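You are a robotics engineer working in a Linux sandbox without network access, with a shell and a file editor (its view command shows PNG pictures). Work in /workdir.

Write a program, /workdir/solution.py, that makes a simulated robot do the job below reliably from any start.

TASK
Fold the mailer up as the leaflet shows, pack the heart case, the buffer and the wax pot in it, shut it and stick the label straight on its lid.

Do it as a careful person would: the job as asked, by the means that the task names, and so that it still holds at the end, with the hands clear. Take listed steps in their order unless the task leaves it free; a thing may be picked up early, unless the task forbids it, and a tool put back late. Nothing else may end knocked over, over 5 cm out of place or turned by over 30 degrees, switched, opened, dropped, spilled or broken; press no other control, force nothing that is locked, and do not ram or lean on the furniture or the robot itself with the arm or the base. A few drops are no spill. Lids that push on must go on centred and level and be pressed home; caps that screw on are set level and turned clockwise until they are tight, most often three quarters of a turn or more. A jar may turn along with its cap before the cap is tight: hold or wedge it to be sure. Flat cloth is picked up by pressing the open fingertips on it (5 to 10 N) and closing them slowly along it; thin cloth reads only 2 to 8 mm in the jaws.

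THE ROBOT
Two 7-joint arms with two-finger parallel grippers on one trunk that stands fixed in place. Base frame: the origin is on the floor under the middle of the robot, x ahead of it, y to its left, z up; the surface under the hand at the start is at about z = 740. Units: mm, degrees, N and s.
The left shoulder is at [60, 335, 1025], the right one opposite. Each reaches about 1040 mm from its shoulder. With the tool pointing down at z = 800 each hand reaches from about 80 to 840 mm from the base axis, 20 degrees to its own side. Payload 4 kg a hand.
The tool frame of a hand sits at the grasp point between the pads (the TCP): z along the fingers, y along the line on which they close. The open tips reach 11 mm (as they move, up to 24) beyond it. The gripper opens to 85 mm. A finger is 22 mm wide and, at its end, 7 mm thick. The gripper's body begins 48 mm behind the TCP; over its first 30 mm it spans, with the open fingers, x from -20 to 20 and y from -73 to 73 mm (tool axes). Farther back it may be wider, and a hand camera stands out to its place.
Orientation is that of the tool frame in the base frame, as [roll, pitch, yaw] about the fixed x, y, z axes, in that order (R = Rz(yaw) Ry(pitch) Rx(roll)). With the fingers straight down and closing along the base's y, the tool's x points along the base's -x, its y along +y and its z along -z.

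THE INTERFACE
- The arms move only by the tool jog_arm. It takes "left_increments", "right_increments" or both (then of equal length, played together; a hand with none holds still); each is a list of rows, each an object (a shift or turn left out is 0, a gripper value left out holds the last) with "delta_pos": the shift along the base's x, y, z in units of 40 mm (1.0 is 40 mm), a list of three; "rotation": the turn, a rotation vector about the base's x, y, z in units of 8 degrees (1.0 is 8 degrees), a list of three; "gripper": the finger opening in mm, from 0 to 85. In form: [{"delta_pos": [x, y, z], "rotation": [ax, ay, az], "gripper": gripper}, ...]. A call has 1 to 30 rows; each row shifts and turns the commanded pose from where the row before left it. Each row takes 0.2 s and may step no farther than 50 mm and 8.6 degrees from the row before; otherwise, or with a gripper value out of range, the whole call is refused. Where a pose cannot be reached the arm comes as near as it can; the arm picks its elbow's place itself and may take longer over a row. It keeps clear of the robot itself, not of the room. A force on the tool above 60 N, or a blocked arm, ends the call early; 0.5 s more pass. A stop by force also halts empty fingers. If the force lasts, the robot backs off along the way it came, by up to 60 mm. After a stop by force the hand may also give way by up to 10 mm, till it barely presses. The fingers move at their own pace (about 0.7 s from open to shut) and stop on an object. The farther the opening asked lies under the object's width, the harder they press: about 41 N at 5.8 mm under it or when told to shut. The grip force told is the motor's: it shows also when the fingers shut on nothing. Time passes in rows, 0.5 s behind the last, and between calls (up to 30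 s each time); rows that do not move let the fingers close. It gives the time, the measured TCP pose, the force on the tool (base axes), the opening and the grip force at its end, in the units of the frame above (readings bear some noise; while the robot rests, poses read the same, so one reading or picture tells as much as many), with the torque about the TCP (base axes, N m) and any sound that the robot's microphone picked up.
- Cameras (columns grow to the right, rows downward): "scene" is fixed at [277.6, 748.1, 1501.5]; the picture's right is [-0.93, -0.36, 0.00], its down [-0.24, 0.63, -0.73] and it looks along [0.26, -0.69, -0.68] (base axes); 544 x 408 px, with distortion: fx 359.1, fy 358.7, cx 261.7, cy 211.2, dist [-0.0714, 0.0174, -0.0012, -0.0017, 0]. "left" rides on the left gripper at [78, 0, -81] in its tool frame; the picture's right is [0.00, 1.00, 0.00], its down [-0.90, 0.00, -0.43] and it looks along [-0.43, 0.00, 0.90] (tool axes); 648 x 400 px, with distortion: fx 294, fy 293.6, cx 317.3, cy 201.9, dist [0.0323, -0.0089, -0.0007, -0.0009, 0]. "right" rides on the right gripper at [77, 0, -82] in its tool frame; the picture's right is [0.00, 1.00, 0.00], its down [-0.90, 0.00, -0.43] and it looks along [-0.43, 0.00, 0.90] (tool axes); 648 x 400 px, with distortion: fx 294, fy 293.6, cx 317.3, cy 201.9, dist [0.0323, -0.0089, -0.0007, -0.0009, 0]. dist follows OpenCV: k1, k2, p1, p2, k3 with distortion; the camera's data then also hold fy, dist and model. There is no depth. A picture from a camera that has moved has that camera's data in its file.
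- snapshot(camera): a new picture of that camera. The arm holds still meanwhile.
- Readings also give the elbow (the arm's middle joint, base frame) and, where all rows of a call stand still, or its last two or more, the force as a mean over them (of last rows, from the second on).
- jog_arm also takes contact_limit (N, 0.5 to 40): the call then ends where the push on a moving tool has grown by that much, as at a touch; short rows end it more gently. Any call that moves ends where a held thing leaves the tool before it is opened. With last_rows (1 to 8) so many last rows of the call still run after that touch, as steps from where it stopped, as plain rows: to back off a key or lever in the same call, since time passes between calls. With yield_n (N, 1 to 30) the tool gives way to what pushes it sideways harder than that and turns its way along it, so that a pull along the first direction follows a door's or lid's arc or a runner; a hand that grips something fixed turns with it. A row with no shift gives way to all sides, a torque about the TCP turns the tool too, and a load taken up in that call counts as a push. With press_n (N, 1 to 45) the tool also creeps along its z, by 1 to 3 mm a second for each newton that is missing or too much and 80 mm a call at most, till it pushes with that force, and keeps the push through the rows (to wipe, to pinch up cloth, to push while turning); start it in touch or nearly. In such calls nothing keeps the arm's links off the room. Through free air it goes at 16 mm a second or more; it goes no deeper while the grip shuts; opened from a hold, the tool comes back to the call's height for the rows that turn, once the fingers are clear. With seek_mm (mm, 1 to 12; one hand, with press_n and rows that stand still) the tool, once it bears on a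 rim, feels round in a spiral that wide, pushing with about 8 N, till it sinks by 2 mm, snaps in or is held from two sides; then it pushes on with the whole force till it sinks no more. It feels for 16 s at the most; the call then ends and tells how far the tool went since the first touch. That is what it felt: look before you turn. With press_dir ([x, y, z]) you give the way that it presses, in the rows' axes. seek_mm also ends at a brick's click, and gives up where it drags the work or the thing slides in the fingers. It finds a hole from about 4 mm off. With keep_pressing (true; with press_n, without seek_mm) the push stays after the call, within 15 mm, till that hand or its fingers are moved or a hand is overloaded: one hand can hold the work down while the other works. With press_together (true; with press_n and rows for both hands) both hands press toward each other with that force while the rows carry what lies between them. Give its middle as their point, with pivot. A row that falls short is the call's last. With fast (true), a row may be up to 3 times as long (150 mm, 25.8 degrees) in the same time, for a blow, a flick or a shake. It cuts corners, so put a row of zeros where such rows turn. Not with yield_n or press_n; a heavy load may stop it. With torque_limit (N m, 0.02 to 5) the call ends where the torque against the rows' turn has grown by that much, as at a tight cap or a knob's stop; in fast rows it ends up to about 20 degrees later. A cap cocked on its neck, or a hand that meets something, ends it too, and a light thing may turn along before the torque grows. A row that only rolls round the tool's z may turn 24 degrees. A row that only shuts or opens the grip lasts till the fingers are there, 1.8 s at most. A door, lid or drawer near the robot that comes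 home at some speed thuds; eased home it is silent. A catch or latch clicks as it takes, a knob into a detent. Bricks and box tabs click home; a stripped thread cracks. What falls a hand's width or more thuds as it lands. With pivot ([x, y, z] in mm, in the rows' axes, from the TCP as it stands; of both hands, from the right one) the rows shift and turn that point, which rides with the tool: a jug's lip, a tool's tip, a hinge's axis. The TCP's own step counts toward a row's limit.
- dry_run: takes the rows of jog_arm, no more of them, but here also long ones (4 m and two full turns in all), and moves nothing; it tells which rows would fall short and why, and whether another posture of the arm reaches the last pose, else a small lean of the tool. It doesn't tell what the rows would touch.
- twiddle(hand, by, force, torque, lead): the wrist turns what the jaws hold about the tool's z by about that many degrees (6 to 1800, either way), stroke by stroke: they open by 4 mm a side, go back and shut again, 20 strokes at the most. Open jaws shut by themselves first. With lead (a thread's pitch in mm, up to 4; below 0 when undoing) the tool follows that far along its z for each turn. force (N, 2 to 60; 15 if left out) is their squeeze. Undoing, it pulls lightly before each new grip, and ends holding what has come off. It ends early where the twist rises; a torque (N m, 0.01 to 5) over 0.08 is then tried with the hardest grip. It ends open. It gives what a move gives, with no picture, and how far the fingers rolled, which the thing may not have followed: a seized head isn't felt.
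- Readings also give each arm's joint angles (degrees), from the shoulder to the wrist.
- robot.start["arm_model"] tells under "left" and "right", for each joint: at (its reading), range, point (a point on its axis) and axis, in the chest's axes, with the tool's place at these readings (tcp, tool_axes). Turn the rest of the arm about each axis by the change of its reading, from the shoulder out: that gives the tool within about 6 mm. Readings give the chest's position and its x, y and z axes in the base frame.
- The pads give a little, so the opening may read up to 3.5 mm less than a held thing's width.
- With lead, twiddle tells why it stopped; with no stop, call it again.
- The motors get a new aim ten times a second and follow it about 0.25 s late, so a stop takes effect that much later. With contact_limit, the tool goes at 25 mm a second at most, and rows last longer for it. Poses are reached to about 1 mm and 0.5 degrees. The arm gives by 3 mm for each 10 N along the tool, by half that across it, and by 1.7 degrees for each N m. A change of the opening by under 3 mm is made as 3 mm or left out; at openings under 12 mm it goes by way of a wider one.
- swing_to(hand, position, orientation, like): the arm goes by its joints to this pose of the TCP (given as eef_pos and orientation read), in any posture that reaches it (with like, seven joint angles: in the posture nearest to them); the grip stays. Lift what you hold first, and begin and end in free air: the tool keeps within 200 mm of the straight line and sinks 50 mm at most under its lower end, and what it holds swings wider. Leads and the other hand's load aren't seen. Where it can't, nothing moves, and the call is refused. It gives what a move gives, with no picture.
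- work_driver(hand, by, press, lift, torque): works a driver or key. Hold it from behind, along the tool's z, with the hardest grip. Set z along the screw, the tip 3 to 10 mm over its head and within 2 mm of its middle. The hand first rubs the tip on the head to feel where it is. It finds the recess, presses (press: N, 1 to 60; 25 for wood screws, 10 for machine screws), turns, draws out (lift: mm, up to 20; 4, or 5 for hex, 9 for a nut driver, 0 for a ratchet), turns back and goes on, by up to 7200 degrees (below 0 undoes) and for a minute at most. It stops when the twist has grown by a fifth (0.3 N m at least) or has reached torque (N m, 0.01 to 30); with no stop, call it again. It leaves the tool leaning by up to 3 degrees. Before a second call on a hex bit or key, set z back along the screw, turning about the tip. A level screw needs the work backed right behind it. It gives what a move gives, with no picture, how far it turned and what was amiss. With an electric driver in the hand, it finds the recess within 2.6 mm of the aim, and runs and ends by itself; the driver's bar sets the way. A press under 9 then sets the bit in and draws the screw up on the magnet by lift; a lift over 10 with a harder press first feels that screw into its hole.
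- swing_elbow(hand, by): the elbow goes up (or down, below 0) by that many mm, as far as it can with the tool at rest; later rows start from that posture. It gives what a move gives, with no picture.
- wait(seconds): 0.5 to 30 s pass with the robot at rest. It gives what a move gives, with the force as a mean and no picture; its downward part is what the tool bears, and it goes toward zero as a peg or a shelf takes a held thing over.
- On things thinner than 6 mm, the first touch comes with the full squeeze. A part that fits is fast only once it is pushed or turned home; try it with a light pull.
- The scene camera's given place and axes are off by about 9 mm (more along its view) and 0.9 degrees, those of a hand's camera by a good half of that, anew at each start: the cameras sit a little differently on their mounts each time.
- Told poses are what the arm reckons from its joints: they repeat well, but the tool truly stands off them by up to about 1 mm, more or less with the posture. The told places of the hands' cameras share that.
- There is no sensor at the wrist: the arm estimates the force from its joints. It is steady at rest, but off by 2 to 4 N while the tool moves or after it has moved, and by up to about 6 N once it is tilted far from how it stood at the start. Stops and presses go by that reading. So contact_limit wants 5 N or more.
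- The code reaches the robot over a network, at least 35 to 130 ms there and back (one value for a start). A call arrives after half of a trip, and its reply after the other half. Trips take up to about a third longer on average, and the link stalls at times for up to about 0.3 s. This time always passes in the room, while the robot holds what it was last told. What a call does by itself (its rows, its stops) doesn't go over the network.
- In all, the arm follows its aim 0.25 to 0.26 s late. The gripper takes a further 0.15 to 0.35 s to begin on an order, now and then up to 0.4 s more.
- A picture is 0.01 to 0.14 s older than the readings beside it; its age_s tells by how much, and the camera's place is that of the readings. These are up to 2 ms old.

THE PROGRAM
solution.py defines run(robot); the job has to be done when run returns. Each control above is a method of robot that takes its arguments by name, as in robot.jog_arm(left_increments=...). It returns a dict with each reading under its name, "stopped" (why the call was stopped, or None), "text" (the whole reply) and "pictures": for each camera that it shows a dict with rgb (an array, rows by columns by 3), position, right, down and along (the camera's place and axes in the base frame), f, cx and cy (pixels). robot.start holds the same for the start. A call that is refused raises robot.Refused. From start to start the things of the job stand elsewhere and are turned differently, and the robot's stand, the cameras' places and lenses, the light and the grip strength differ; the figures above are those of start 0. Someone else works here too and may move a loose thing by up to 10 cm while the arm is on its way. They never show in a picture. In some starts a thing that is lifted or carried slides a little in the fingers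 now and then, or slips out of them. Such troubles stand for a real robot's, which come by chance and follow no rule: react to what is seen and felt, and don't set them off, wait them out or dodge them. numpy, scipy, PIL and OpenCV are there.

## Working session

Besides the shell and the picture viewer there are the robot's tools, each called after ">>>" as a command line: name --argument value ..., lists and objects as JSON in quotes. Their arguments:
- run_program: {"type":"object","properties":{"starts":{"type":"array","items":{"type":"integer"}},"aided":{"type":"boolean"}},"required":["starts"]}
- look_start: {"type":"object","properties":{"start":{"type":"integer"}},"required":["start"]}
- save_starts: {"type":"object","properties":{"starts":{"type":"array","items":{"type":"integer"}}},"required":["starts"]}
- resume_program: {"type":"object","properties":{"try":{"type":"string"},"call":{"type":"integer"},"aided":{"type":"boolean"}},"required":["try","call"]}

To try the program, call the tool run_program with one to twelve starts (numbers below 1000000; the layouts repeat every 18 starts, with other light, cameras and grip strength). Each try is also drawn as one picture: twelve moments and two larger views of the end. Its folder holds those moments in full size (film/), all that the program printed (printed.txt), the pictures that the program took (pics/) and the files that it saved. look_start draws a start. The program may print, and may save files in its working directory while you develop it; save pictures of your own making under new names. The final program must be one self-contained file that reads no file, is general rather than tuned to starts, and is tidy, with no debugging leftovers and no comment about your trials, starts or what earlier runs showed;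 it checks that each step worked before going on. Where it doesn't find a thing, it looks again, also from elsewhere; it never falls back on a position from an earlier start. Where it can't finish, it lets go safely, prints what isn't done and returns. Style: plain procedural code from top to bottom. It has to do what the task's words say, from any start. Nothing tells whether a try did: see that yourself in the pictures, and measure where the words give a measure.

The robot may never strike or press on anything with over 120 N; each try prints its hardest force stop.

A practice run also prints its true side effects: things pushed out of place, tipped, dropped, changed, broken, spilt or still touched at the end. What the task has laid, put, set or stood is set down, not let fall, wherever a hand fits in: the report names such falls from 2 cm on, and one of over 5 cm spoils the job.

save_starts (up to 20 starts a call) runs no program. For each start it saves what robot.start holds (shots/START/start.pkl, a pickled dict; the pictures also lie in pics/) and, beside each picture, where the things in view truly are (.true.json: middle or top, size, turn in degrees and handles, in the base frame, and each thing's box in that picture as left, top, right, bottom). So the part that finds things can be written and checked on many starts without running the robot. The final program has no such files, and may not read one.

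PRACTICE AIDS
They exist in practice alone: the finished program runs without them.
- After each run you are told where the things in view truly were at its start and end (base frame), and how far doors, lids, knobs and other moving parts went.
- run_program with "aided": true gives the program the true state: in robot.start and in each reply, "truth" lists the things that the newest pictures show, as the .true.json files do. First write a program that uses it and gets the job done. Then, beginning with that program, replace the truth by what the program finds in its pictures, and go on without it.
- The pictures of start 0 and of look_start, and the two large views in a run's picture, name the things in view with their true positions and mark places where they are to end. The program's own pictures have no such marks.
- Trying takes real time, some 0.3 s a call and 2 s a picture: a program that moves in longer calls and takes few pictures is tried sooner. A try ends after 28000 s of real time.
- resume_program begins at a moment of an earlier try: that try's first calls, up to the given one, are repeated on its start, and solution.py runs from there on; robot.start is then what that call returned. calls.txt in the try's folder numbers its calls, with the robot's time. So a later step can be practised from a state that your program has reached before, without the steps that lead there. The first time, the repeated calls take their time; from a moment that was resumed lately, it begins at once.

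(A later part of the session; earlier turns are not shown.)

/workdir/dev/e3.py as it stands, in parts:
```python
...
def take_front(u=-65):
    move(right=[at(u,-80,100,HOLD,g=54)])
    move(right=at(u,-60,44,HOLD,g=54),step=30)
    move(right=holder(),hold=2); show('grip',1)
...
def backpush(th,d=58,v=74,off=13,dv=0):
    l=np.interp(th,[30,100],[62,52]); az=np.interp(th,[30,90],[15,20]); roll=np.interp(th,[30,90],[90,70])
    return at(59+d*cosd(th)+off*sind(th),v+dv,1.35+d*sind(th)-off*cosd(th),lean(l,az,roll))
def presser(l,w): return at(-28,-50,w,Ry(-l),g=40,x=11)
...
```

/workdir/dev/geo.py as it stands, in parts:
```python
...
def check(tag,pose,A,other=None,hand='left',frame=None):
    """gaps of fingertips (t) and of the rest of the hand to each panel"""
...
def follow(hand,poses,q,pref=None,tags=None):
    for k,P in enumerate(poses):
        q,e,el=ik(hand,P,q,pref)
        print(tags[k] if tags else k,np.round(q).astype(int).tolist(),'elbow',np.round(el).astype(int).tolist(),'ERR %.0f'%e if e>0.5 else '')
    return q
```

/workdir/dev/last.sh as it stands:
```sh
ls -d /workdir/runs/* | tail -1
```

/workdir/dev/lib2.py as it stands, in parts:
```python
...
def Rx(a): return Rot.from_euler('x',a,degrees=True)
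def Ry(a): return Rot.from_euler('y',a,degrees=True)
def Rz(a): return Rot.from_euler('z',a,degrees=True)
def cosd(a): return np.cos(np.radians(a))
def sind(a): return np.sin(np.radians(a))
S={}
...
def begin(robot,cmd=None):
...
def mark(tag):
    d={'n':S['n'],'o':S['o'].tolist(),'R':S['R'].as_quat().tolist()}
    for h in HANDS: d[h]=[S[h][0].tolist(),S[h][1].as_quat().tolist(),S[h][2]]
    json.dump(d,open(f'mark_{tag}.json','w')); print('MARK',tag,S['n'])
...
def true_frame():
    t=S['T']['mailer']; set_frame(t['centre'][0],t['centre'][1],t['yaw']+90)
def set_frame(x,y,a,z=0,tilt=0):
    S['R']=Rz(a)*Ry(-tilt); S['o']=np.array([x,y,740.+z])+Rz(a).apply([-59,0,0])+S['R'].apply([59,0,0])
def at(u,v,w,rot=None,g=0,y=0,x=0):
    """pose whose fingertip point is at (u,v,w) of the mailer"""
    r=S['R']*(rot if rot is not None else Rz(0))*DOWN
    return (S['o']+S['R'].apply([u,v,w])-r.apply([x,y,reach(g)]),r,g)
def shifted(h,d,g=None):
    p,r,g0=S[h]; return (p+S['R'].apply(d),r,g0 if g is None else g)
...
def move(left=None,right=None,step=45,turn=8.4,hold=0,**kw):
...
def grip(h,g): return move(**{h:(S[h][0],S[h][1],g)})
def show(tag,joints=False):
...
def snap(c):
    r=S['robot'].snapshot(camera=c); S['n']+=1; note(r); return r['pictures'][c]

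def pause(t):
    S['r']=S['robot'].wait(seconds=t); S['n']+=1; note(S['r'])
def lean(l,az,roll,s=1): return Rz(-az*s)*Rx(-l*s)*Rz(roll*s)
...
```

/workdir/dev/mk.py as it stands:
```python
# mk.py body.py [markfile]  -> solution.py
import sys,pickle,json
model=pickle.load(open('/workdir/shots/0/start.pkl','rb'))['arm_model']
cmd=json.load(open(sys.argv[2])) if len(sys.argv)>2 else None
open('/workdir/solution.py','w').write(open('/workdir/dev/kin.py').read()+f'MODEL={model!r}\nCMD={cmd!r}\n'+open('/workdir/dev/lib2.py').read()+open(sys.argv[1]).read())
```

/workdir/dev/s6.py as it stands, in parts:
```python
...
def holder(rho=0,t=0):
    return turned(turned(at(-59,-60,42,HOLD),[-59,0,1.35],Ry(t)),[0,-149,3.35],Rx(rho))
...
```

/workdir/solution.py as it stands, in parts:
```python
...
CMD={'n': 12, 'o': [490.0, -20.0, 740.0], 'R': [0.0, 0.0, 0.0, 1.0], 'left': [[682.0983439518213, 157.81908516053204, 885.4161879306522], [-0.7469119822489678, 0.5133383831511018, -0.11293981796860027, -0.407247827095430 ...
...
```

```bash
cd /workdir; cat > dev/g4.py <<'EOF'
exec(open('/workdir/dev/geo.py').read())
set_frame(490,-20,0)
RH=at(-59,-60,42,Rx(20)*Rz(-90))
def ear(s,e,th,l,az,roll,out=0,D=38):
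    off=11*abs(cosd(th))+4.5*sind(th)+1.35+out
    return at(e*(59-D*sind(th)+off*cosd(th)),s*(95+D*cosd(th)+off*sind(th)),13,lean(l,az,roll,s))
for l,az,roll in[(56,-12,180),(50,0,0),(50,-8,0),(55,-5,0)]:
    print('--',l,az,roll)
    for th in(0,45,90,130,158):
        check(f'th{th}',ear(1,1,th,l,az,roll),{'front':90,'back':76,'lid':-10,'feL':85,'beL':th},RH)
    follow('left',[ear(1,1,th,l,az,roll) for th in(0,90,158)],[-29,70,-45,89,-13,36,19 if roll else -160])
def flap(A,B,l,g,D=42,tilt=0,roll=180,s=1,u=-12):
    gam=A+2*B
    c=np.array([98,1.35])+75*np.array([cosd(A),sind(A)])+7*np.array([cosd(A+B),sind(A+B)])
    p=c+D*np.array([cosd(gam),sind(gam)])+5*np.array([sind(gam),-cosd(gam)])
    return at(u,s*p[0],p[1],Ry(-tilt)*lean(l,0,roll,s),g=g,y=(1 if roll else -1)*s*(g/2+3.5))
for roll,tilt in[(180,18),(0,0)]:
    print('== roll',roll)
    P=[]
    for A,B,l,g in[(10,0,55,0),(30,1,55,0),(60,4,50,0),(90,8,40,0),(90,20,30,30),(90,33,25,55),(90,45,20,62),(90,56,15,55),(90,68,10,42),(90,80,5,26),(90,90,0,10)]:
        p=flap(A,B,l,g,tilt=tilt*min(1,A/90),roll=roll); P.append(p)
        check(f'A{A} B{B}',p,{'front':90,'back':88,'lid':-8,'feL':88,'beL':88,'outL':A,'topL':B,'inL':B},RH)
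    follow('left',P[::2],[-29,70,-45,89,-13,36,19 if roll else -160])
EOF
python dev/g4.py
```

```text
-- 56 -12 180
th0: beL t-5/-4@[-5,8,20] outL t6/10 inL t31/6 | low 8 wrist 455 other 213
th45: beL t-0/4@[-5,8,20] outL t5/10 inL t30/6 | low 8 wrist 425 other 198
th90: beL t0/10 outL t5/8 inL t59/6 | low 8 wrist 403 other 165
th130: floor t5/10 feL t14/4@[-9,25,52] beL t7/18 outL t6/7 topL t73/5 inL t80/5 | low 8 wrist 404 other 147
th158: floor t5/10 beL t6/15 outL t15/6 topL t88/6 | low 8 wrist 414 other 139
0 [-39, 76, -52, 104, -19, 17, 24] elbow [371, 592, 1133] 
1 [-39, 78, -56, 114, -19, 6, 25] elbow [372, 596, 1120] 
2 [-34, 78, -57, 112, -21, 3, 24] elbow [396, 567, 1115] 
-- 50 0 0
th0: beL t-4/-5@[5,-8,20] | low 15 wrist 506 other 210
th45: beL t1/5 outL t6/12 | low 15 wrist 475 other 193
th90: beL t1/10 outL t6/12 | low 15 wrist 455 other 161
th130: floor t6/12 beL t5/14 | low 15 wrist 456 other 144
th158: floor t6/12 beL t5/12 wingL t64/5 | low 15 wrist 467 other 137
0 [-30, 70, -45, 93, -14, 34, -160] elbow [395, 535, 1176] 
1 [-30, 69, -48, 104, -15, 23, -160] elbow [393, 534, 1182] 
2 [-25, 69, -48, 101, -17, 22, -162] elbow [411, 505, 1178] 
-- 50 -8 0
th0: beL t-5/-4@[5,-8,20] | low 15 wrist 470 other 206
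th45: beL t-0/3@[5,-8,20] outL t6/12 | low 15 wrist 440 other 190
th90: beL t0/9 outL t6/12 | low 15 wrist 419 other 158
th130: floor t6/12 feL t15/5 beL t6/16 | low 15 wrist 421 other 141
th158: floor t6/12 beL t6/14 | low 15 wrist 432 other 134
0 [-33, 69, -47, 101, -17, 23, -161] elbow [384, 550, 1179] 
1 [-33, 70, -51, 111, -19, 12, -160] elbow [385, 550, 1177] 
2 [-28, 70, -51, 109, -20, 10, -162] elbow [405, 520, 1174] 
-- 55 -5 0
th0: beL t-5/-5@[5,-8,20] outL t7/11 | low 10 wrist 487 other 215
th45: beL t0/5 outL t6/10 | low 10 wrist 457 other 200
th90: beL t1/11 outL t6/10 | low 10 wrist 435 other 166
th130: floor t6/10 beL t6/16 outL t6/8 | low 10 wrist 436 other 147
th158: floor t6/10 beL t6/14 | low 10 wrist 446 other 140
0 [-36, 74, -49, 97, -16, 28, -157] elbow [384, 570, 1146] 
1 [-36, 74, -52, 108, -18, 17, -155] elbow [383, 573, 1143] 
2 [-31, 75, -52, 106, -19, 15, -157] elbow [404, 545, 1139] 
== roll 180
A10 B0: inL t-4/-5@[0,-4,28] | low 12 wrist 442 other 272
A30 B1: inL t-5/-6@[-5,8,28] | low 54 wrist 420 other 245
A60 B4: inL t0/4@[5,8,20] | low 108 wrist 380 other 181
A90 B8: inL t3/12 | low 126 wrist 352 other 104
A90 B20: inL t2/14 | low 109 wrist 360 other 79
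A90 B33: inL t2/16 | low 88 wrist 366 other 64
A90 B45: inL t1/15 | low 74 wrist 373 other 56
A90 B56: inL t1/13 | low 65 wrist 381 other 49
A90 B68: feL t6/8 outL t4/7 inL t0/9 | low 56 wrist 391 other 49
A90 B80: feL t3/5 outL t2/3@[7,-16,20] topL t22/5 inL t-0/4 | low 49 wrist 401 other 57
A90 B90: feL t1/1@[7,-8,20] outL t-0/-0@[0,-8,36] topL t24/2@[7,-8,36] inL t-0/-0@[0,8,36] | low 47 wrist 414 other 59
0 [-50, 72, -48, 106, -10, 34, 32] elbow [310, 640, 1161] 
1 [-47, 58, -58, 118, -15, 20, 28] elbow [292, 595, 1255] 
2 [-14, 34, -41, 123, -25, 5, 12] elbow [286, 393, 1374] 
3 [12, 32, -17, 121, -27, 4, 5] elbow [279, 287, 1382] 
4 [40, 34, 10, 119, -28, 9, -4] elbow [242, 184, 1375] 
5 [60, 39, 30, 115, -26, 17, -14] elbow [199, 103, 1351] 
== roll 0
A10 B0: inL t-4/-5@[-7,4,28] | low 12 wrist 448 other 273
A30 B1: inL t-5/-5@[-5,-8,28] | low 55 wrist 439 other 245
A60 B4: inL t0/4 | low 109 wrist 424 other 181
A90 B8: inL t3/13 | low 128 wrist 431 other 109
A90 B20: inL t3/16 | low 110 wrist 444 other 83
A90 B33: inL t4/19 | low 89 wrist 450 other 69
A90 B45: inL t3/18 | low 75 wrist 458 other 62
A90 B56: inL t3/16 | low 66 wrist 468 other 56
A90 B68: feL t5/8 outL t4/7 inL t2/11 | low 58 wrist 478 other 54
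A90 B80: feL t3/4 outL t2/3@[7,16,20] topL t23/5 inL t1/5 | low 51 wrist 488 other 61
A90 B90: feL t1/1@[-7,8,28] outL t-0/-0@[7,8,20] topL t25/2@[-7,8,36] inL t0/0@[7,-8,20] | low 49 wrist 500 other 58
0 [-49, 71, -47, 105, -11, 36, -150] elbow [315, 634, 1164] 
1 [-42, 55, -52, 110, -17, 34, -161] elbow [311, 565, 1268] 
2 [-5, 36, -26, 107, -25, 34, -175] elbow [302, 357, 1368] 
3 [19, 36, -1, 105, -32, 36, -175] elbow [294, 253, 1366] 
4 [43, 40, 25, 101, -38, 44, -175] elbow [265, 147, 1344] 
5 [60, 49, 47, 98, -43, 54, -175] elbow [228, 58, 1298] 
```

```bash
cd /workdir; python - <<'EOF'
s=open('dev/s6.py').read()
s=s[:s.index('def ear(')]+'''def ear(s,e,th,roll,out=0,D=38):
    off=11*abs(cosd(th))+4.5*sind(th)+1.35+out
    return at(e*(59-D*sind(th)+off*cosd(th)),s*(95+D*cosd(th)+off*sind(th)),13,lean(50,0,roll,s))
def fold_ear(s,e,roll):
    h='left' if s>0 else 'right'
    move(**{h:[at(e*100,s*185,30,lean(50,0,roll,s)),ear(s,e,0,roll,24)]}); show('at ear',1)
    move(**{h:[ear(s,e,th,roll) for th in(10,30,50,70,90,110,130,145,158)]},step=14,hold=8); show('ear158')
    move(**{h:[ear(s,e,th,roll,3) for th in(130,100,70)]+[at(e*20,s*185,40,lean(50,0,roll,s))]},step=30); show('ear free')
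def flap(s,A,B,l,g,D=42,u=-12,dv=0):
    gam=A+2*B; roll=180 if s>0 else 0; tilt=18*min(1,A/90)*(s>0)
    c=np.array([98,1.35])+75*np.array([cosd(A),sind(A)])+7*np.array([cosd(A+B),sind(A+B)])
    p=c+D*np.array([cosd(gam),sind(gam)])+5*np.array([sind(gam),-cosd(gam)])
    return at(u,s*(p[0]+dv),p[1],Ry(-tilt)*lean(l,0,roll,s),g=g,y=g/2+3.5)
def side(s):
    h='left' if s>0 else 'right'; roll=180 if s>0 else 0
    move(left=[at(0,240,70,lean(50,0,270)),at(-12,285,40,lean(53,0,roll)),at(-12,280,16,lean(53,0,roll))],right=[holder(),holder(),holder(10)]); show('rolled',1)
    move(left=at(-12,226,16,lean(53,0,roll)),step=30)
    move(left=flap(s,20,0,53,0),right=holder(),turn=4); show('under')
    move(left=[flap(s,*a) for a in[(32,1,53,0),(45,2,52,0),(60,4,50,0)]],step=20); show('A60')
    move(left=[flap(s,*a) for a in[(75,6,45,0),(90,8,40,0)]],step=20); show('A90',1)
    move(left=[flap(s,*a) for a in[(90,14,36,12),(90,20,32,24),(90,26,29,36),(90,32,26,48),(90,38,23,58),(90,45,20,62)]],step=20); show('B45',1); mark('B45'); snap('scene')
    move(left=[flap(s,*a) for a in[(90,51,18,59),(90,56,15,55),(90,62,12,49),(90,68,10,42)]],step=20); show('B68')
    move(left=[flap(s,*a) for a in[(90,74,8,34),(90,80,5,26),(90,85,2,18)]],step=20); show('B85')
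    move(left=flap(s,90,90,0,9.7)); show('B90')
    grip('left',0); show('pinch',1)
    grip('left',30); show('open')
def run(robot):
    begin(robot,CMD)
    try:
        grip('right',20); grip('right',0); show('regrip')
        move(left=at(110,215,60,lean(50,0,215)))
        fold_ear(1,1,360); mark('ears')
        side(1); mark('left'); snap('scene')
    except Halt: pass
    print('real',time.time()-S['t0'])
'''
open('dev/s7.py','w').write(s)
EOF
python dev/mk.py dev/s7.py runs/022_start0/mark_back.json
```

```text
(no output)
```

>>> resume_program --try "022_start0" --call 25 --aided true

```text
start 0: the program ran to its end; ended at 105 s after 19 calls; force stops 0; side effects: pk box front is still touched; pk box left side is still touched; pk box left inner is still touched; picture: runs/023_start0/film.png
truly, at the start (base frame, mm): mailer middle [517.0, -25.0, 741.0], turned -106.0 degrees; heart case middle [440.0, 416.0, 748.0], turned 170.0 degrees; mailer inside top [520.0, -26.0, 743.0], turned -106.0 degrees; buffer middle [646.0, 325.0, 748.0], turned 115.0 degrees; wax pot middle [730.0, 192.0, 748.0], turned 25.0 degrees; label middle [691.0, -386.0, 815.0], turned -65.0 degrees; mailer right outer wall middle [478.0, -155.0, 741.0], turned to -0.0 degrees (shut 90.0, open 0.0); mailer right wall top middle [467.0, -194.0, 741.0], turned to 0.0 degrees (shut 90.0, open 0.0); mailer right back ear middle [573.0, -168.0, 741.0], turned to 0.0 degrees (shut 90.0, open 0.0); mailer right inner wall middle [455.0, -233.0, 741.0], turned to 0.0 degrees (shut 90.0, open 0.0); mailer right front ear middle [391.0, -114.0, 741.0], turned to -0.0 degrees (shut 90.0, open 0.0); mailer back wall middle [609.0, -52.0, 741.0], turned to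 -0.0 degrees (shut 90.0, open 0.0); mailer right lid wing middle [667.0, -189.0, 741.0], turned to 0.0 degrees (shut 90.0, open 0.0); mailer left front ear middle [460.0, 119.0, 741.0], turned to -0.0 degrees (shut 90.0, open 0.0); mailer front wall middle [424.0, 2.0, 741.0], turned to -0.0 degrees (shut 90.0, open 0.0); mailer lid middle [700.0, -79.0, 741.0], turned to -0.0 degrees (shut 90.0, open 0.0)
truly, at the end (base frame, mm): mailer middle [489.0, -19.0, 742.0], turned -90.0 degrees; heart case middle [440.0, 416.0, 748.0], turned 170.0 degrees; mailer inside top [493.0, -19.0, 743.0], turned -90.0 degrees; buffer middle [646.0, 325.0, 748.0], turned 115.0 degrees; wax pot middle [730.0, 192.0, 748.0], turned 25.0 degrees; label middle [691.0, -386.0, 815.0], turned -65.0 degrees; mailer left wall top middle [490.0, 79.0, 820.0], turned to 31.1 degrees (shut 90.0, open 0.0); mailer left inner wall middle [490.0, 53.0, 794.0], turned to 109.5 degrees (shut 90.0, open 0.0); mailer left front ear middle [457.0, 77.0, 778.0], turned to 89.5 degrees (shut 90.0, open 0.0); mailer left outer wall middle [490.0, 80.0, 779.0], turned to 89.3 degrees (shut 90.0, open 0.0); mailer right front ear middle [429.0, -140.0, 778.0], turned to -1.1 degrees (shut 90.0, open 0.0); mailer left back ear middle [538.0, 77.0, 785.0], turned to 89.2 degrees (shut 90.0, open 0.0); mailer front wall middle [430.0, -18.0, 779.0], turned to 89.8 degrees (shut 90.0, open 0.0); mailer right outer wall middle [489.0, -155.0, 742.0], turned to 0.4 degrees (shut 90.0, open 0.0); mailer back wall middle [563.0, -19.0, 776.0], turned to 67.7 degrees (shut 90.0, open 0.0); mailer right wall top middle [489.0, -195.0, 742.0], turned to 1.1 degrees (shut 90.0, open 0.0)
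truly, parts that move: mailer right outer wall turns from 90 (shut) to 0 (open) degrees: -0 at the start, -0 to 2.6 on the way, 0.4 at the end; mailer right wall top turns from 90 (shut) to 0 (open) degrees: 0 at the start, -0.1 to 13 on the way, 1.1 at the end; mailer right back ear turns from 90 (shut) to 0 (open) degrees: 0 at the start, -2 to 0 on the way, -1 at the end; mailer right inner wall turns from 90 (shut) to 0 (open) degrees: 0 at the start, -0.1 to 5.3 on the way, 2.8 at the end; mailer right front ear turns from 90 (shut) to 0 (open) degrees: -0 at the start, -2.3 to -0 on the way, -1.1 at the end; mailer back wall turns from 90 (shut) to 0 (open) degrees: -0 at the start, -0.7 to 136.7 on the way, 67.7 at the end; mailer right lid wing turns from 90 (shut) to 0 (open) degrees: 0 at the start, 0 to 1.2 on the way, 1.2 at the end; mailer left front ear turns from 90 (shut) to 0 (open) degrees: -0 at the start, -2.1 to 155.6 on the way, 89.5 at the end
9, 742] 0.0 0 bw=69 fw=90 lbe=150 lfe=84 llw=-19 rfe=-1
#31 t86 ear free: L[18.4,183.7,40.7] g0.0 F[3,1,-4] R[-59.1,-60.3,42.0] g2.9 F[0,0,0] gap 228/392
      [489, -19, 742] 0.0 0 fw=90 lbe=82 lfe=84 rbe=-1 rfe=-1
MARK ears 31
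#32 t91 rolled: L[-13.3,279.2,16.0] g0.0 F[2,1,-4] R[-59.6,-69.0,57.0] g2.9 F[-1,1,2] gap 341/487
      [-54, 70, -46, 102, -8, 43, 30][288, 650, 1176] [-19, 45, -45, 118, 4, 19, 72][335, -434, 1326]
      [488, -21, 767] 0.0 9 bw=68 fw=90 rfe=-1 riw=3 row=2 rwt=4
#34 t93 under: L[-13.7,217.2,35.9] g0.0 F[3,4,-4] R[-59.1,-60.2,42.6] g2.9 F[-2,-1,2] gap 259/425
      [489, -18, 742] 0.0 0 fw=90 lbe=81 lfe=84 liw=8 low=18 lwt=9 rfe=-1 rwt=1
#35 t95 A60: L[-13.0,159.9,107.0] g0.0 F[3,2,-4] R[-59.4,-60.3,42.2] g2.9 F[0,-2,0] gap 181/338
      [489, -19, 742] 0.0 0 fw=90 lbe=81 lfe=87 liw=6 low=60 lwt=7 rfe=-1 rwt=1
#36 t97 A90: L[-12.7,92.3,123.7] g0.0 F[3,4,-4] R[-59.2,-60.6,42.2] g2.9 F[0,-2,1] gap 105/253
      [-31, 45, -57, 124, -20, 4, 19][305, 489, 1328] [-4, 40, -34, 115, 6, 22, 63][328, -353, 1348]
      [489, -19, 742] 0.0 0 fw=90 lbe=90 lfe=90 liw=7 llw=-19 low=90 lwt=8 rfe=-1 rwt=1
#37 t98 B45: L[-10.1,81.5,76.5] g62.7 F[0,1,1] R[-58.9,-59.8,42.1] g2.9 F[2,-1,-1] gap 55/217
      [12, 32, -18, 122, -27, 3, 5][279, 290, 1382] [-3, 40, -33, 115, 6, 21, 63][328, -352, 1348]
      [490, -18, 742] 0.0 0 bw=68 fw=90 lbe=98 lfe=90 liw=20 low=90 lwt=65 rfe=-1 rwt=1
MARK B45 37
#39 t100 B68: L[-11.3,80.4,51.8] g42.5 F[2,1,2] R[-59.2,-60.1,42.0] g2.9 F[2,-1,0] gap 47/173
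      [489, -19, 742] 0.0 0 bw=68 fw=90 lbe=92 lfe=90 liw=86 low=90 lwt=44 rfe=-1 rwt=1
#40 t102 B85: L[-11.7,84.8,48.3] g34.3 F[-1,0,16] R[-59.0,-60.1,41.9] g2.9 F[3,0,-2] gap 46/144
      [489, -18, 741] 0.0 0 bw=68 fw=90 lbe=89 lfe=90 liw=107 low=89 lwt=35 rfe=-1 rwt=1
#41 t102 B90: L[-11.8,85.1,48.4] g34.1 F[-2,-2,18] ROT3 R[-59.0,-60.0,41.9] g2.9 F[3,0,0] gap 45/141
      [489, -18, 741] 0.0 0 bw=68 fw=90 lbe=89 lfe=90 liw=109 low=89 lwt=33 rfe=-1 rwt=1
#42 t103 pinch: L[-11.8,85.1,48.4] g34.1 F[-2,-2,18] ROT3 R[-59.1,-60.1,41.9] g2.9 F[3,0,0] gap 45/141
      [58, 36, 28, 115, -25, 17, -14][198, 120, 1362] [-3, 40, -33, 115, 6, 21, 63][328, -351, 1348]
      [489, -18, 741] 0.0 0 bw=68 fw=90 lbe=89 lfe=90 liw=110 low=89 lwt=33 rfe=-1 rwt=1
#43 t105 open: L[-11.8,84.6,49.4] g34.8 F[0,2,0] ROT3 R[-59.2,-60.0,41.9] g2.9 F[0,2,0] gap 45/144
      [489, -19, 742] 0.0 0 bw=68 fw=90 lbe=89 lfe=90 liw=110 low=89 lwt=31 rfe=-1 rwt=1
MARK left 43
real 105.38318181037903
```

```bash
cd /workdir; cat $(sh dev/last.sh)/printed.txt | head -20
```

```text
#27 t70 regrip: L[93.2,193.5,54.8] g0.0 F[4,1,-5] R[-59.2,-60.3,41.9] g2.9 F[0,0,0] gap 271/412
      [489, -19, 742] 0.0 0 fw=90 lbe=4 llw=-19 rbe=-1 rfe=-1
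#29 t79 at ear: L[93.6,131.6,13.0] g0.0 F[2,1,-4] R[-59.3,-60.2,41.9] g2.9 F[0,-1,2] gap 222/370
      [-8, 60, -7, 89, -58, 54, -130][420, 387, 1235] [-4, 40, -34, 115, 6, 22, 63][329, -353, 1348]
      [489, -18, 742] 0.0 0 fw=90 lbe=4 lfe=84 llw=-19 rfe=-1
#30 t84 ear158: L[31.0,63.7,13.5] g0.0 F[1,1,-3] R[-58.8,-60.5,42.1] g2.9 F[0,0,0] gap 137/287
      [490, -19, 742] 0.0 0 bw=69 fw=90 lbe=150 lfe=84 llw=-19 rfe=-1
#31 t86 ear free: L[18.4,183.7,40.7] g0.0 F[3,1,-4] R[-59.1,-60.3,42.0] g2.9 F[0,0,0] gap 228/392
      [489, -19, 742] 0.0 0 fw=90 lbe=82 lfe=84 rbe=-1 rfe=-1
MARK ears 31
#32 t91 rolled: L[-13.3,279.2,16.0] g0.0 F[2,1,-4] R[-59.6,-69.0,57.0] g2.9 F[-1,1,2] gap 341/487
      [-54, 70, -46, 102, -8, 43, 30][288, 650, 1176] [-19, 45, -45, 118, 4, 19, 72][335, -434, 1326]
      [488, -21, 767] 0.0 9 bw=68 fw=90 rfe=-1 riw=3 row=2 rwt=4
#34 t93 under: L[-13.7,217.2,35.9] g0.0 F[3,4,-4] R[-59.1,-60.2,42.6] g2.9 F[-2,-1,2] gap 259/425
      [489, -18, 742] 0.0 0 fw=90 lbe=81 lfe=84 liw=8 low=18 lwt=9 rfe=-1 rwt=1
#35 t95 A60: L[-13.0,159.9,107.0] g0.0 F[3,2,-4] R[-59.4,-60.3,42.2] g2.9 F[0,-2,0] gap 181/338
      [489, -19, 742] 0.0 0 fw=90 lbe=81 lfe=87 liw=6 low=60 lwt=7 rfe=-1 rwt=1
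#36 t97 A90: L[-12.7,92.3,123.7] g0.0 F[3,4,-4] R[-59.2,-60.6,42.2] g2.9 F[0,-2,1] gap 105/253
      [-31, 45, -57, 124, -20, 4, 19][305, 489, 1328] [-4, 40, -34, 115, 6, 22, 63][328, -353, 1348]
      [489, -19, 742] 0.0 0 fw=90 lbe=90 lfe=90 liw=7 llw=-19 low=90 lwt=8 rfe=-1 rwt=1
```

```bash
cd /workdir; python - <<'EOF'
s=open('dev/s7.py').read()
s=s[:s.index('def run(robot)')]+'''def presser(l,w,g=40): return at(-28,-50,w,Ry(-l),g=g,x=11)
def run(robot):
    begin(robot,CMD); S['n']=27; S['left']=backpush(168); S['right']=presser(41,-12)
    try:
        for k in range(3):
            move(left=shifted('left',[-2,0,-7]),step=7); show('more')
        pause(6); show('held6')
        pause(12); show('held18')
        move(left=[backpush(th) for th in(150,125,105,90,80)]+[backpush(80,dv=120,off=25)],step=30); show('free')
        move(right=[presser(30,20,48),presser(15,105,54)]); true_frame(); show('up')
        take_front(-78); true_frame(); grip('right',20); move(right=holder(),hold=3); show('regrip'); mark('back')
        move(left=[at(110,215,70,lean(50,0,215)),at(0,215,70,lean(50,0,360))])
        fold_ear(1,-1,360)
        fold_ear(1,1,360); mark('ears')
        side(1); mark('left'); snap('scene')
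    except Halt: pass
'''
open('dev/e3.py','w').write(s)
EOF
python dev/mk.py dev/e3.py runs/020_start0/mark_dragged.json
```

```text
(no output)
```

>>> resume_program --try "021_start0" --call 27 --aided true

```text
start 0: the program ran to its end; ended at 70 s after 2 calls; force stops 0; side effects: pk box is still touched; pk box back is still touched; pk box lid is still touched; pk box front is still touched; pk box left back ear is still touched; picture: runs/024_start0/film.png
truly, at the start (base frame, mm): mailer middle [517.0, -25.0, 741.0], turned -106.0 degrees; heart case middle [440.0, 416.0, 748.0], turned 170.0 degrees; mailer inside top [520.0, -26.0, 743.0], turned -106.0 degrees; buffer middle [646.0, 325.0, 748.0], turned 115.0 degrees; wax pot middle [730.0, 192.0, 748.0], turned 25.0 degrees; label middle [691.0, -386.0, 815.0], turned -65.0 degrees; mailer right outer wall middle [478.0, -155.0, 741.0], turned to -0.0 degrees (shut 90.0, open 0.0); mailer right wall top middle [467.0, -194.0, 741.0], turned to 0.0 degrees (shut 90.0, open 0.0); mailer right back ear middle [573.0, -168.0, 741.0], turned to 0.0 degrees (shut 90.0, open 0.0); mailer right inner wall middle [455.0, -233.0, 741.0], turned to 0.0 degrees (shut 90.0, open 0.0); mailer right front ear middle [391.0, -114.0, 741.0], turned to -0.0 degrees (shut 90.0, open 0.0); mailer back wall middle [609.0, -52.0, 741.0], turned to -0.0 degrees (shut 90.0, open 0.0); mailer right lid wing middle [667.0, -189.0, 741.0], turned to 0.0 degrees (shut 90.0, open 0.0); mailer left front ear middle [460.0, 119.0, 741.0], turned to -0.0 degrees (shut 90.0, open 0.0); mailer front wall middle [424.0, 2.0, 741.0], turned to -0.0 degrees (shut 90.0, open 0.0); mailer lid middle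 [700.0, -79.0, 741.0], turned to -0.0 degrees (shut 90.0, open 0.0)
truly, at the end (base frame, mm): mailer middle [493.0, -29.0, 741.0], turned -87.0 degrees; heart case middle [440.0, 416.0, 748.0], turned 170.0 degrees; buffer middle [646.0, 325.0, 748.0], turned 115.0 degrees; wax pot middle [730.0, 192.0, 748.0], turned 25.0 degrees; label middle [691.0, -386.0, 815.0], turned -65.0 degrees; mailer left back ear middle [522.0, 91.0, 770.0], turned to -24.3 degrees (shut 90.0, open 0.0); mailer front wall middle [413.0, -33.0, 772.0], turned to 55.7 degrees (shut 90.0, open 0.0); mailer left outer wall middle [487.0, 106.0, 742.0], turned to 0.1 degrees (shut 90.0, open 0.0); mailer left lid wing middle [455.0, 84.0, 831.0], turned to -1.2 degrees (shut 90.0, open 0.0); mailer lid middle [459.0, -31.0, 831.0], turned to -27.5 degrees (shut 90.0, open 0.0); mailer back wall middle [520.0, -28.0, 761.0], turned to 148.1 degrees (shut 90.0, open 0.0); mailer right front ear middle [419.0, -154.0, 771.0], turned to -1.5 degrees (shut 90.0, open 0.0); mailer left wall top middle [485.0, 147.0, 742.0], turned to 0.9 degrees (shut 90.0, open 0.0); mailer right lid wing middle [464.0, -146.0, 830.0], turned to 1.0 degrees (shut 90.0, open 0.0); mailer left front ear middle [408.0, 88.0, 771.0], turned to -2.1 degrees (shut 90.0, open 0.0); mailer right outer wall middle [499.0, -165.0, 742.0], turned to 0.1 degrees (shut 90.0, open 0.0)
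truly, parts that move: mailer right outer wall turns from 90 (shut) to 0 (open) degrees: -0 at the start, -0 to 0.1 on the way, 0.1 at the end; mailer right wall top turns from 90 (shut) to 0 (open) degrees: 0 at the start, 0 to 0 on the way, 0 at the end; mailer right back ear turns from 90 (shut) to 0 (open) degrees: 0 at the start, -6.5 to 0 on the way, -6.5 at the end; mailer right inner wall turns from 90 (shut) to 0 (open) degrees: 0 at the start, 0 to 0 on the way, 0 at the end; mailer right front ear turns from 90 (shut) to 0 (open) degrees: -0 at the start, -1.5 to -0 on the way, -1.5 at the end; mailer back wall turns from 90 (shut) to 0 (open) degrees: -0 at the start, -0 to 148.1 on the way, 148.1 at the end; mailer right lid wing turns from 90 (shut) to 0 (open) degrees: 0 at the start, 0 to 1 on the way, 1 at the end; mailer left front ear turns from 90 (shut) to 0 (open) degrees: -0 at the start, -2.1 to -0 on the way, -2.1 at the end
#28 t69 more: L[12.4,72.8,38.7] g0.0 F[10,2,26] R[-17.9,-49.5,9.1] g40.7 F[-2,-2,26] gap 82/238
      [493, -30, 741] 3.0 0 bw=147 fw=56 lbe=-24 lfe=-2 llw=-1 lid=-26 rfe=-2
#29 t70 FELL SHORT left: L[12.0,72.8,38.3] g0.0 F[10,2,39] R[-17.9,-49.5,9.1] g40.7 F[-2,-1,26] gap 82/238
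      [-30, 81, -66, 88, 20, 48, 109][416, 542, 1098] [50, 48, -5, 130, 122, 44, 6][265, -95, 1307]
      [493, -29, 741] 3.0 0 bw=148 fw=56 lbe=-24 lfe=-2 llw=-1 lid=-27 rfe=-2
time_s: 69.8
left_eef_pos: [507.8, 70.8, 793.0]
left_orientation: [-154.8, -47.3, -140.6]
left_wrist_force: [9.7, 2.2, 38.9]
left_wrist_torque: [-0.04, 0.23, 0.06]
left_opening: 0.0
left_finger_force: 33.3
left_joint angles: [-29.5, 80.7, -66.5, 88.2, 20.3, 47.8, 109.1]
left_elbow: [415.9, 542.0, 1097.9]
right_eef_pos: [457.0, -69.4, 765.7]
right_orientation: [179.9, 42.4, 179.6]
right_wrist_force: [-1.5, -0.9, 26.3]
right_wrist_torque: [-0.17, -0.05, -0.03]
right_opening: 40.7
right_finger_force: 4.5
right_joint angles: [50.0, 48.0, -5.4, 130.0, 122.0, 44.5, 5.8]
right_elbow: [265.0, -95.2, 1306.9]
left joints allow a turn about the tool's z of: [90.0, -350.0]
chest position: [-0.8, 0.0, 1024.7]
chest axes: [[1.0, 0.0, 0.001], [0.0, 1.0, 0.0001], [-0.001, -0.0001, 1.0]]
```

```bash
cd /workdir; cat $(sh dev/last.sh)/printed.txt | head -40
```

```text
#28 t69 more: L[12.4,72.8,38.7] g0.0 F[10,2,26] R[-17.9,-49.5,9.1] g40.7 F[-2,-2,26] gap 82/238
      [493, -30, 741] 3.0 0 bw=147 fw=56 lbe=-24 lfe=-2 llw=-1 lid=-26 rfe=-2
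#29 t70 FELL SHORT left: L[12.0,72.8,38.3] g0.0 F[10,2,39] R[-17.9,-49.5,9.1] g40.7 F[-2,-1,26] gap 82/238
      [-30, 81, -66, 88, 20, 48, 109][416, 542, 1098] [50, 48, -5, 130, 122, 44, 6][265, -95, 1307]
      [493, -29, 741] 3.0 0 bw=148 fw=56 lbe=-24 lfe=-2 llw=-1 lid=-27 rfe=-2
time_s: 69.8
left_eef_pos: [507.8, 70.8, 793.0]
left_orientation: [-154.8, -47.3, -140.6]
left_wrist_force: [9.7, 2.2, 38.9]
left_wrist_torque: [-0.04, 0.23, 0.06]
left_opening: 0.0
left_finger_force: 33.3
left_joint angles: [-29.5, 80.7, -66.5, 88.2, 20.3, 47.8, 109.1]
left_elbow: [415.9, 542.0, 1097.9]
right_eef_pos: [457.0, -69.4, 765.7]
right_orientation: [179.9, 42.4, 179.6]
right_wrist_force: [-1.5, -0.9, 26.3]
right_wrist_torque: [-0.17, -0.05, -0.03]
right_opening: 40.7
right_finger_force: 4.5
right_joint angles: [50.0, 48.0, -5.4, 130.0, 122.0, 44.5, 5.8]
right_elbow: [265.0, -95.2, 1306.9]
left joints allow a turn about the tool's z of: [90.0, -350.0]
chest position: [-0.8, 0.0, 1024.7]
chest axes: [[1.0, 0.0, 0.001], [0.0, 1.0, 0.0001], [-0.001, -0.0001, 1.0]]
```

```bash
cd /workdir; python - <<'EOF'
s=open('dev/e3.py').read()
s=s[:s.index('def run(robot)')]+'''def run(robot):
    begin(robot,CMD); S['n']=29; S['left']=backpush(80,dv=120,off=25); S['right']=presser(41,-12)
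    try:
        move(right=[presser(35,20,48),presser(15,105,54)]); true_frame(); show('up')
        take_front(-82); true_frame(); grip('right',20); move(right=holder(),hold=3); show('regrip'); mark('back')
        move(left=[at(110,215,70,lean(50,0,215)),at(0,215,70,lean(50,0,360))])
        fold_ear(1,-1,360)
        fold_ear(1,1,360); mark('ears')
        side(1); mark('left'); snap('scene')
    except Halt: pass
'''
open('dev/e3.py','w').write(s)
EOF
python dev/mk.py dev/e3.py runs/020_start0/mark_dragged.json
```

```text
(no output)
```

>>> resume_program --try "021_start0" --call 29 --aided true

```text
start 0: the program ran to its end; ended at 130 s after 27 calls; force stops 0; side effects: pk box front is still touched; pk box left inner is still touched; picture: runs/025_start0/film.png
truly, at the start (base frame, mm): mailer middle [517.0, -25.0, 741.0], turned -106.0 degrees; heart case middle [440.0, 416.0, 748.0], turned 170.0 degrees; mailer inside top [520.0, -26.0, 743.0], turned -106.0 degrees; buffer middle [646.0, 325.0, 748.0], turned 115.0 degrees; wax pot middle [730.0, 192.0, 748.0], turned 25.0 degrees; label middle [691.0, -386.0, 815.0], turned -65.0 degrees; mailer right outer wall middle [478.0, -155.0, 741.0], turned to -0.0 degrees (shut 90.0, open 0.0); mailer right wall top middle [467.0, -194.0, 741.0], turned to 0.0 degrees (shut 90.0, open 0.0); mailer right back ear middle [573.0, -168.0, 741.0], turned to 0.0 degrees (shut 90.0, open 0.0); mailer right inner wall middle [455.0, -233.0, 741.0], turned to 0.0 degrees (shut 90.0, open 0.0); mailer right front ear middle [391.0, -114.0, 741.0], turned to -0.0 degrees (shut 90.0, open 0.0); mailer back wall middle [609.0, -52.0, 741.0], turned to -0.0 degrees (shut 90.0,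 open 0.0); mailer right lid wing middle [667.0, -189.0, 741.0], turned to 0.0 degrees (shut 90.0, open 0.0); mailer left front ear middle [460.0, 119.0, 741.0], turned to -0.0 degrees (shut 90.0, open 0.0); mailer front wall middle [424.0, 2.0, 741.0], turned to -0.0 degrees (shut 90.0, open 0.0); mailer lid middle [700.0, -79.0, 741.0], turned to -0.0 degrees (shut 90.0, open 0.0)
truly, at the end (base frame, mm): mailer middle [492.0, -33.0, 742.0], turned -87.0 degrees; heart case middle [440.0, 416.0, 748.0], turned 170.0 degrees; mailer inside top [496.0, -32.0, 743.0], turned -87.0 degrees; buffer middle [646.0, 325.0, 748.0], turned 115.0 degrees; wax pot middle [730.0, 192.0, 748.0], turned 25.0 degrees; label middle [691.0, -386.0, 815.0], turned -65.0 degrees; mailer left wall top middle [486.0, 64.0, 819.0], turned to 42.9 degrees (shut 90.0, open 0.0); mailer left inner wall middle [488.0, 44.0, 789.0], turned to 109.0 degrees (shut 90.0, open 0.0); mailer left outer wall middle [486.0, 66.0, 779.0], turned to 89.4 degrees (shut 90.0, open 0.0); mailer right front ear middle [439.0, -157.0, 778.0], turned to -1.6 degrees (shut 90.0, open 0.0); mailer left back ear middle [528.0, 65.0, 783.0], turned to 89.3 degrees (shut 90.0, open 0.0); mailer front wall middle [433.0, -36.0, 779.0], turned to 90.1 degrees (shut 90.0, open 0.0); mailer right outer wall middle [500.0, -168.0, 742.0], turned to 0.2 degrees (shut 90.0, open 0.0); mailer back wall middle [559.0, -29.0, 778.0], turned to 77.0 degrees (shut 90.0, open 0.0); mailer left lid wing middle [584.0, 88.0, 867.0], turned to -1.2 degrees (shut 90.0, open 0.0); mailer right back ear middle [571.0, -149.0, 775.0], turned to -11.9 degrees (shut 90.0, open 0.0)
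truly, parts that move: mailer right outer wall turns from 90 (shut) to 0 (open) degrees: -0 at the start, -0 to 2.5 on the way, 0.2 at the end; mailer right wall top turns from 90 (shut) to 0 (open) degrees: 0 at the start, 0 to 0 on the way, 0 at the end; mailer right back ear turns from 90 (shut) to 0 (open) degrees: 0 at the start, -11.9 to 0 on the way, -11.9 at the end; mailer right inner wall turns from 90 (shut) to 0 (open) degrees: 0 at the start, 0 to 2.9 on the way, 1.2 at the end; mailer right front ear turns from 90 (shut) to 0 (open) degrees: -0 at the start, -1.6 to -0 on the way, -1.6 at the end; mailer back wall turns from 90 (shut) to 0 (open) degrees: -0 at the start, -0 to 146.6 on the way, 77 at the end; mailer right lid wing turns from 90 (shut) to 0 (open) degrees: 0 at the start, 0 to 1 on the way, 1 at the end; mailer left front ear turns from 90 (shut) to 0 (open) degrees: -0 at the start, -2.1 to 153.4 on the way, 89.5 at the end
40.8] g0.0 F[3,1,-5] R[-58.7,-60.9,42.5] g2.9 F[-1,0,0] gap 230/394
      [492, -33, 742] 3.0 0 bw=77 fw=90 lbe=80 lfe=83 llw=-1 rbe=-12 rfe=-2
MARK ears 43
#44 t116 rolled: L[-12.2,279.5,16.3] g0.0 F[2,1,-5] R[-58.9,-68.7,58.2] g2.9 F[-1,1,3] gap 342/501
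      [-54, 68, -45, 107, -12, 37, 32][283, 650, 1184] [-20, 44, -42, 116, -4, 24, 84][332, -434, 1329]
      [492, -35, 768] 3.0 10 bw=76 fw=90 lfe=83 rbe=-12 rfe=-2 riw=3 row=2
#46 t119 under: L[-12.0,218.2,36.2] g0.0 F[2,3,-6] R[-58.2,-61.4,42.6] g2.9 F[0,0,4] gap 261/426
      [493, -33, 742] 3.0 0 bw=76 fw=90 lbe=80 lfe=83 liw=8 low=17 lwt=8 rbe=-12 rfe=-2 riw=1
#47 t120 A60: L[-11.9,161.1,107.1] g0.0 F[3,4,-5] R[-58.8,-61.2,42.6] g2.9 F[1,0,4] gap 183/340
      [492, -33, 742] 3.0 0 bw=76 fw=90 lbe=80 lfe=87 liw=6 llw=-1 low=57 lwt=7 rbe=-12 rfe=-2
#48 t122 A90: L[-11.9,93.2,123.7] g0.0 F[2,3,-4] R[-58.7,-61.2,42.5] g2.9 F[0,0,3] gap 107/253
      [-29, 44, -57, 126, -26, -1, 20][308, 478, 1331] [-4, 40, -31, 114, -1, 25, 74][327, -355, 1349]
      [492, -34, 742] 3.0 0 bw=76 fw=90 lbe=90 lfe=90 liw=5 llw=-1 low=90 lwt=5 rbe=-12 rfe=-2
#49 t124 B45: L[-8.3,82.8,77.0] g62.5 F[1,0,0] R[-58.7,-60.5,42.6] g2.9 F[0,4,2] gap 57/219
      [17, 32, -14, 121, -35, 3, 8][272, 271, 1383] [-3, 40, -29, 114, -3, 25, 76][325, -349, 1351]
      [492, -33, 742] 3.0 0 bw=76 fw=90 lbe=96 lfe=90 liw=18 llw=-1 low=90 lwt=66 rbe=-12 rfe=-2
MARK B45 49
#51 t125 B68: L[-10.5,81.5,50.8] g42.9 F[0,1,2] R[-59.0,-60.7,42.5] g2.9 F[0,2,0] gap 48/172
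      [492, -33, 742] 3.0 0 bw=76 fw=90 lbe=93 liw=81 llw=-1 low=90 lwt=54 lid=-10 rbe=-12 rfe=-2
#52 t126 B85: L[-11.1,87.0,43.9] g24.0 F[0,-2,11] R[-59.2,-60.0,42.5] g2.9 F[-1,3,1] gap 52/140
      [492, -32, 741] 3.0 0 bw=76 fw=90 lbe=89 liw=109 llw=-1 low=90 lwt=48 lid=-10 rbe=-12 rfe=-2
#53 t127 B90: L[-11.2,89.0,42.9] g20.0 F[-2,-3,15] R[-59.3,-59.9,42.5] g2.9 F[0,5,-2] gap 54/131
      [492, -32, 741] 3.0 0 bw=76 fw=90 lbe=90 liw=116 llw=-1 low=90 lwt=47 lid=-10 rbe=-12 rfe=-2
#54 t128 pinch: L[-11.2,89.1,42.8] g19.6 F[-2,-3,14] R[-59.3,-59.9,42.5] g2.9 F[0,5,-1] gap 54/132
      [66, 40, 36, 113, -29, 21, -16][178, 85, 1346] [-3, 40, -29, 114, -3, 25, 76][325, -349, 1351]
      [492, -32, 741] 3.0 0 bw=77 fw=90 lbe=90 liw=116 llw=-1 low=90 lwt=48 lid=-10 rbe=-12 rfe=-2
#55 t130 open: L[-10.7,86.6,45.9] g30.8 F[1,-1,3] R[-58.9,-60.4,42.6] g2.9 F[0,4,-1] gap 48/134
      [492, -33, 742] 3.0 0 bw=77 fw=90 lbe=89 liw=109 llw=-1 low=89 lwt=43 lid=-10 rbe=-12 rfe=-2
MARK left 55
```

```bash
cd /workdir; cat $(sh dev/last.sh)/printed.txt | head -32
```

```text
#30 t77 up: L[101.9,199.0,55.1] g0.0 F[1,1,-3] R[-22.1,-39.4,108.6] g54.3 F[0,0,2] gap 231/360
      [493, -30, 741] 3.0 0 bw=83 fw=59 lbe=-6 lid=-10 rbe=-12 rfe=-2
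#33 t83 grip: L[101.8,199.0,55.0] g0.0 F[2,2,-3] R[-58.4,-60.6,43.4] g2.9 F[-1,1,3] gap 279/422
      [-33, 84, -67, 63, 17, 74, 117][404, 568, 1074] [-4, 40, -30, 114, -1, 25, 74][327, -354, 1350]
      [493, -31, 742] 3.0 0 bw=79 fw=90 lbe=-6 llw=-1 rbe=-12 rfe=-2
#35 t85 regrip: L[101.9,200.0,55.0] g0.0 F[2,2,-3] R[-59.1,-60.9,42.7] g2.9 F[0,1,1] gap 281/423
      [492, -33, 742] 3.0 0 bw=77 fw=90 lbe=-6 llw=-1 rbe=-12 rfe=-2
MARK back 35
#38 t96 at ear: L[-95.1,132.9,12.9] g0.0 F[2,2,-4] R[-59.0,-61.0,42.7] g2.9 F[0,1,2] gap 180/346
      [-17, 55, -17, 130, -89, 36, -86][385, 436, 1270] [-4, 40, -30, 114, -1, 24, 74][326, -354, 1350]
      [492, -33, 742] 3.0 0 bw=76 fw=90 lbe=-6 lfe=-2 rbe=-12 rfe=-2
#39 t101 ear158: L[-32.5,64.8,13.0] g0.0 F[3,2,-3] R[-59.1,-61.2,42.8] g2.9 F[-2,1,2] gap 118/278
      [492, -33, 742] 3.0 0 bw=76 fw=90 lbe=-6 lfe=153 llw=-1 rbe=-12 rfe=-2
#40 t102 ear free: L[-19.9,185.6,40.1] g0.0 F[2,1,-5] R[-58.7,-61.1,42.9] g2.9 F[0,0,2] gap 223/390
      [492, -33, 742] 3.0 0 bw=76 fw=90 lbe=-6 lfe=83 llw=-1 rbe=-12 rfe=-2
#41 t104 at ear: L[95.6,133.1,13.3] g0.0 F[3,1,-4] R[-58.6,-61.2,42.8] g2.9 F[1,1,0] gap 224/373
      [-8, 59, -8, 93, -62, 51, -128][416, 389, 1241] [-4, 40, -30, 114, -1, 25, 74][327, -354, 1350]
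      [493, -33, 742] 3.0 0 bw=76 fw=90 lbe=-6 lfe=83 llw=-1 rbe=-12 rfe=-2
#42 t109 ear158: L[32.6,65.2,13.9] g0.0 F[1,2,-4] R[-58.4,-61.1,42.6] g3.3 F[0,0,2] gap 139/289
      [493, -34, 742] 3.0 0 bw=78 fw=90 lbe=149 lfe=83 llw=-1 rbe=-12 rfe=-2
#43 t111 ear free: L[20.1,185.4,40.8] g0.0 F[3,1,-5] R[-58.7,-60.9,42.5] g2.9 F[-1,0,0] gap 230/394
      [492, -33, 742] 3.0 0 bw=77 fw=90 lbe=80 lfe=83 llw=-1 rbe=-12 rfe=-2
MARK ears 43
#44 t116 rolled: L[-12.2,279.5,16.3] g0.0 F[2,1,-5] R[-58.9,-68.7,58.2] g2.9 F[-1,1,3] gap 342/501
      [-54, 68, -45, 107, -12, 37, 32][283, 650, 1184] [-20, 44, -42, 116, -4, 24, 84][332, -434, 1329]
      [492, -35, 768] 3.0 10 bw=76 fw=90 lfe=83 rbe=-12 rfe=-2 riw=3 row=2
#46 t119 under: L[-12.0,218.2,36.2] g0.0 F[2,3,-6] R[-58.2,-61.4,42.6] g2.9 F[0,0,4] gap 261/426
      [493, -33, 742] 3.0 0 bw=76 fw=90 lbe=80 lfe=83 liw=8 low=17 lwt=8 rbe=-12 rfe=-2 riw=1
#47 t120 A60: L[-11.9,161.1,107.1] g0.0 F[3,4,-5] R[-58.8,-61.2,42.6] g2.9 F[1,0,4] gap 183/340
      [492, -33, 742] 3.0 0 bw=76 fw=90 lbe=80 lfe=87 liw=6 llw=-1 low=57 lwt=7 rbe=-12 rfe=-2
#48 t122 A90: L[-11.9,93.2,123.7] g0.0 F[2,3,-4] R[-58.7,-61.2,42.5] g2.9 F[0,0,3] gap 107/253
      [-29, 44, -57, 126, -26, -1, 20][308, 478, 1331] [-4, 40, -31, 114, -1, 25, 74][327, -355, 1349]
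```

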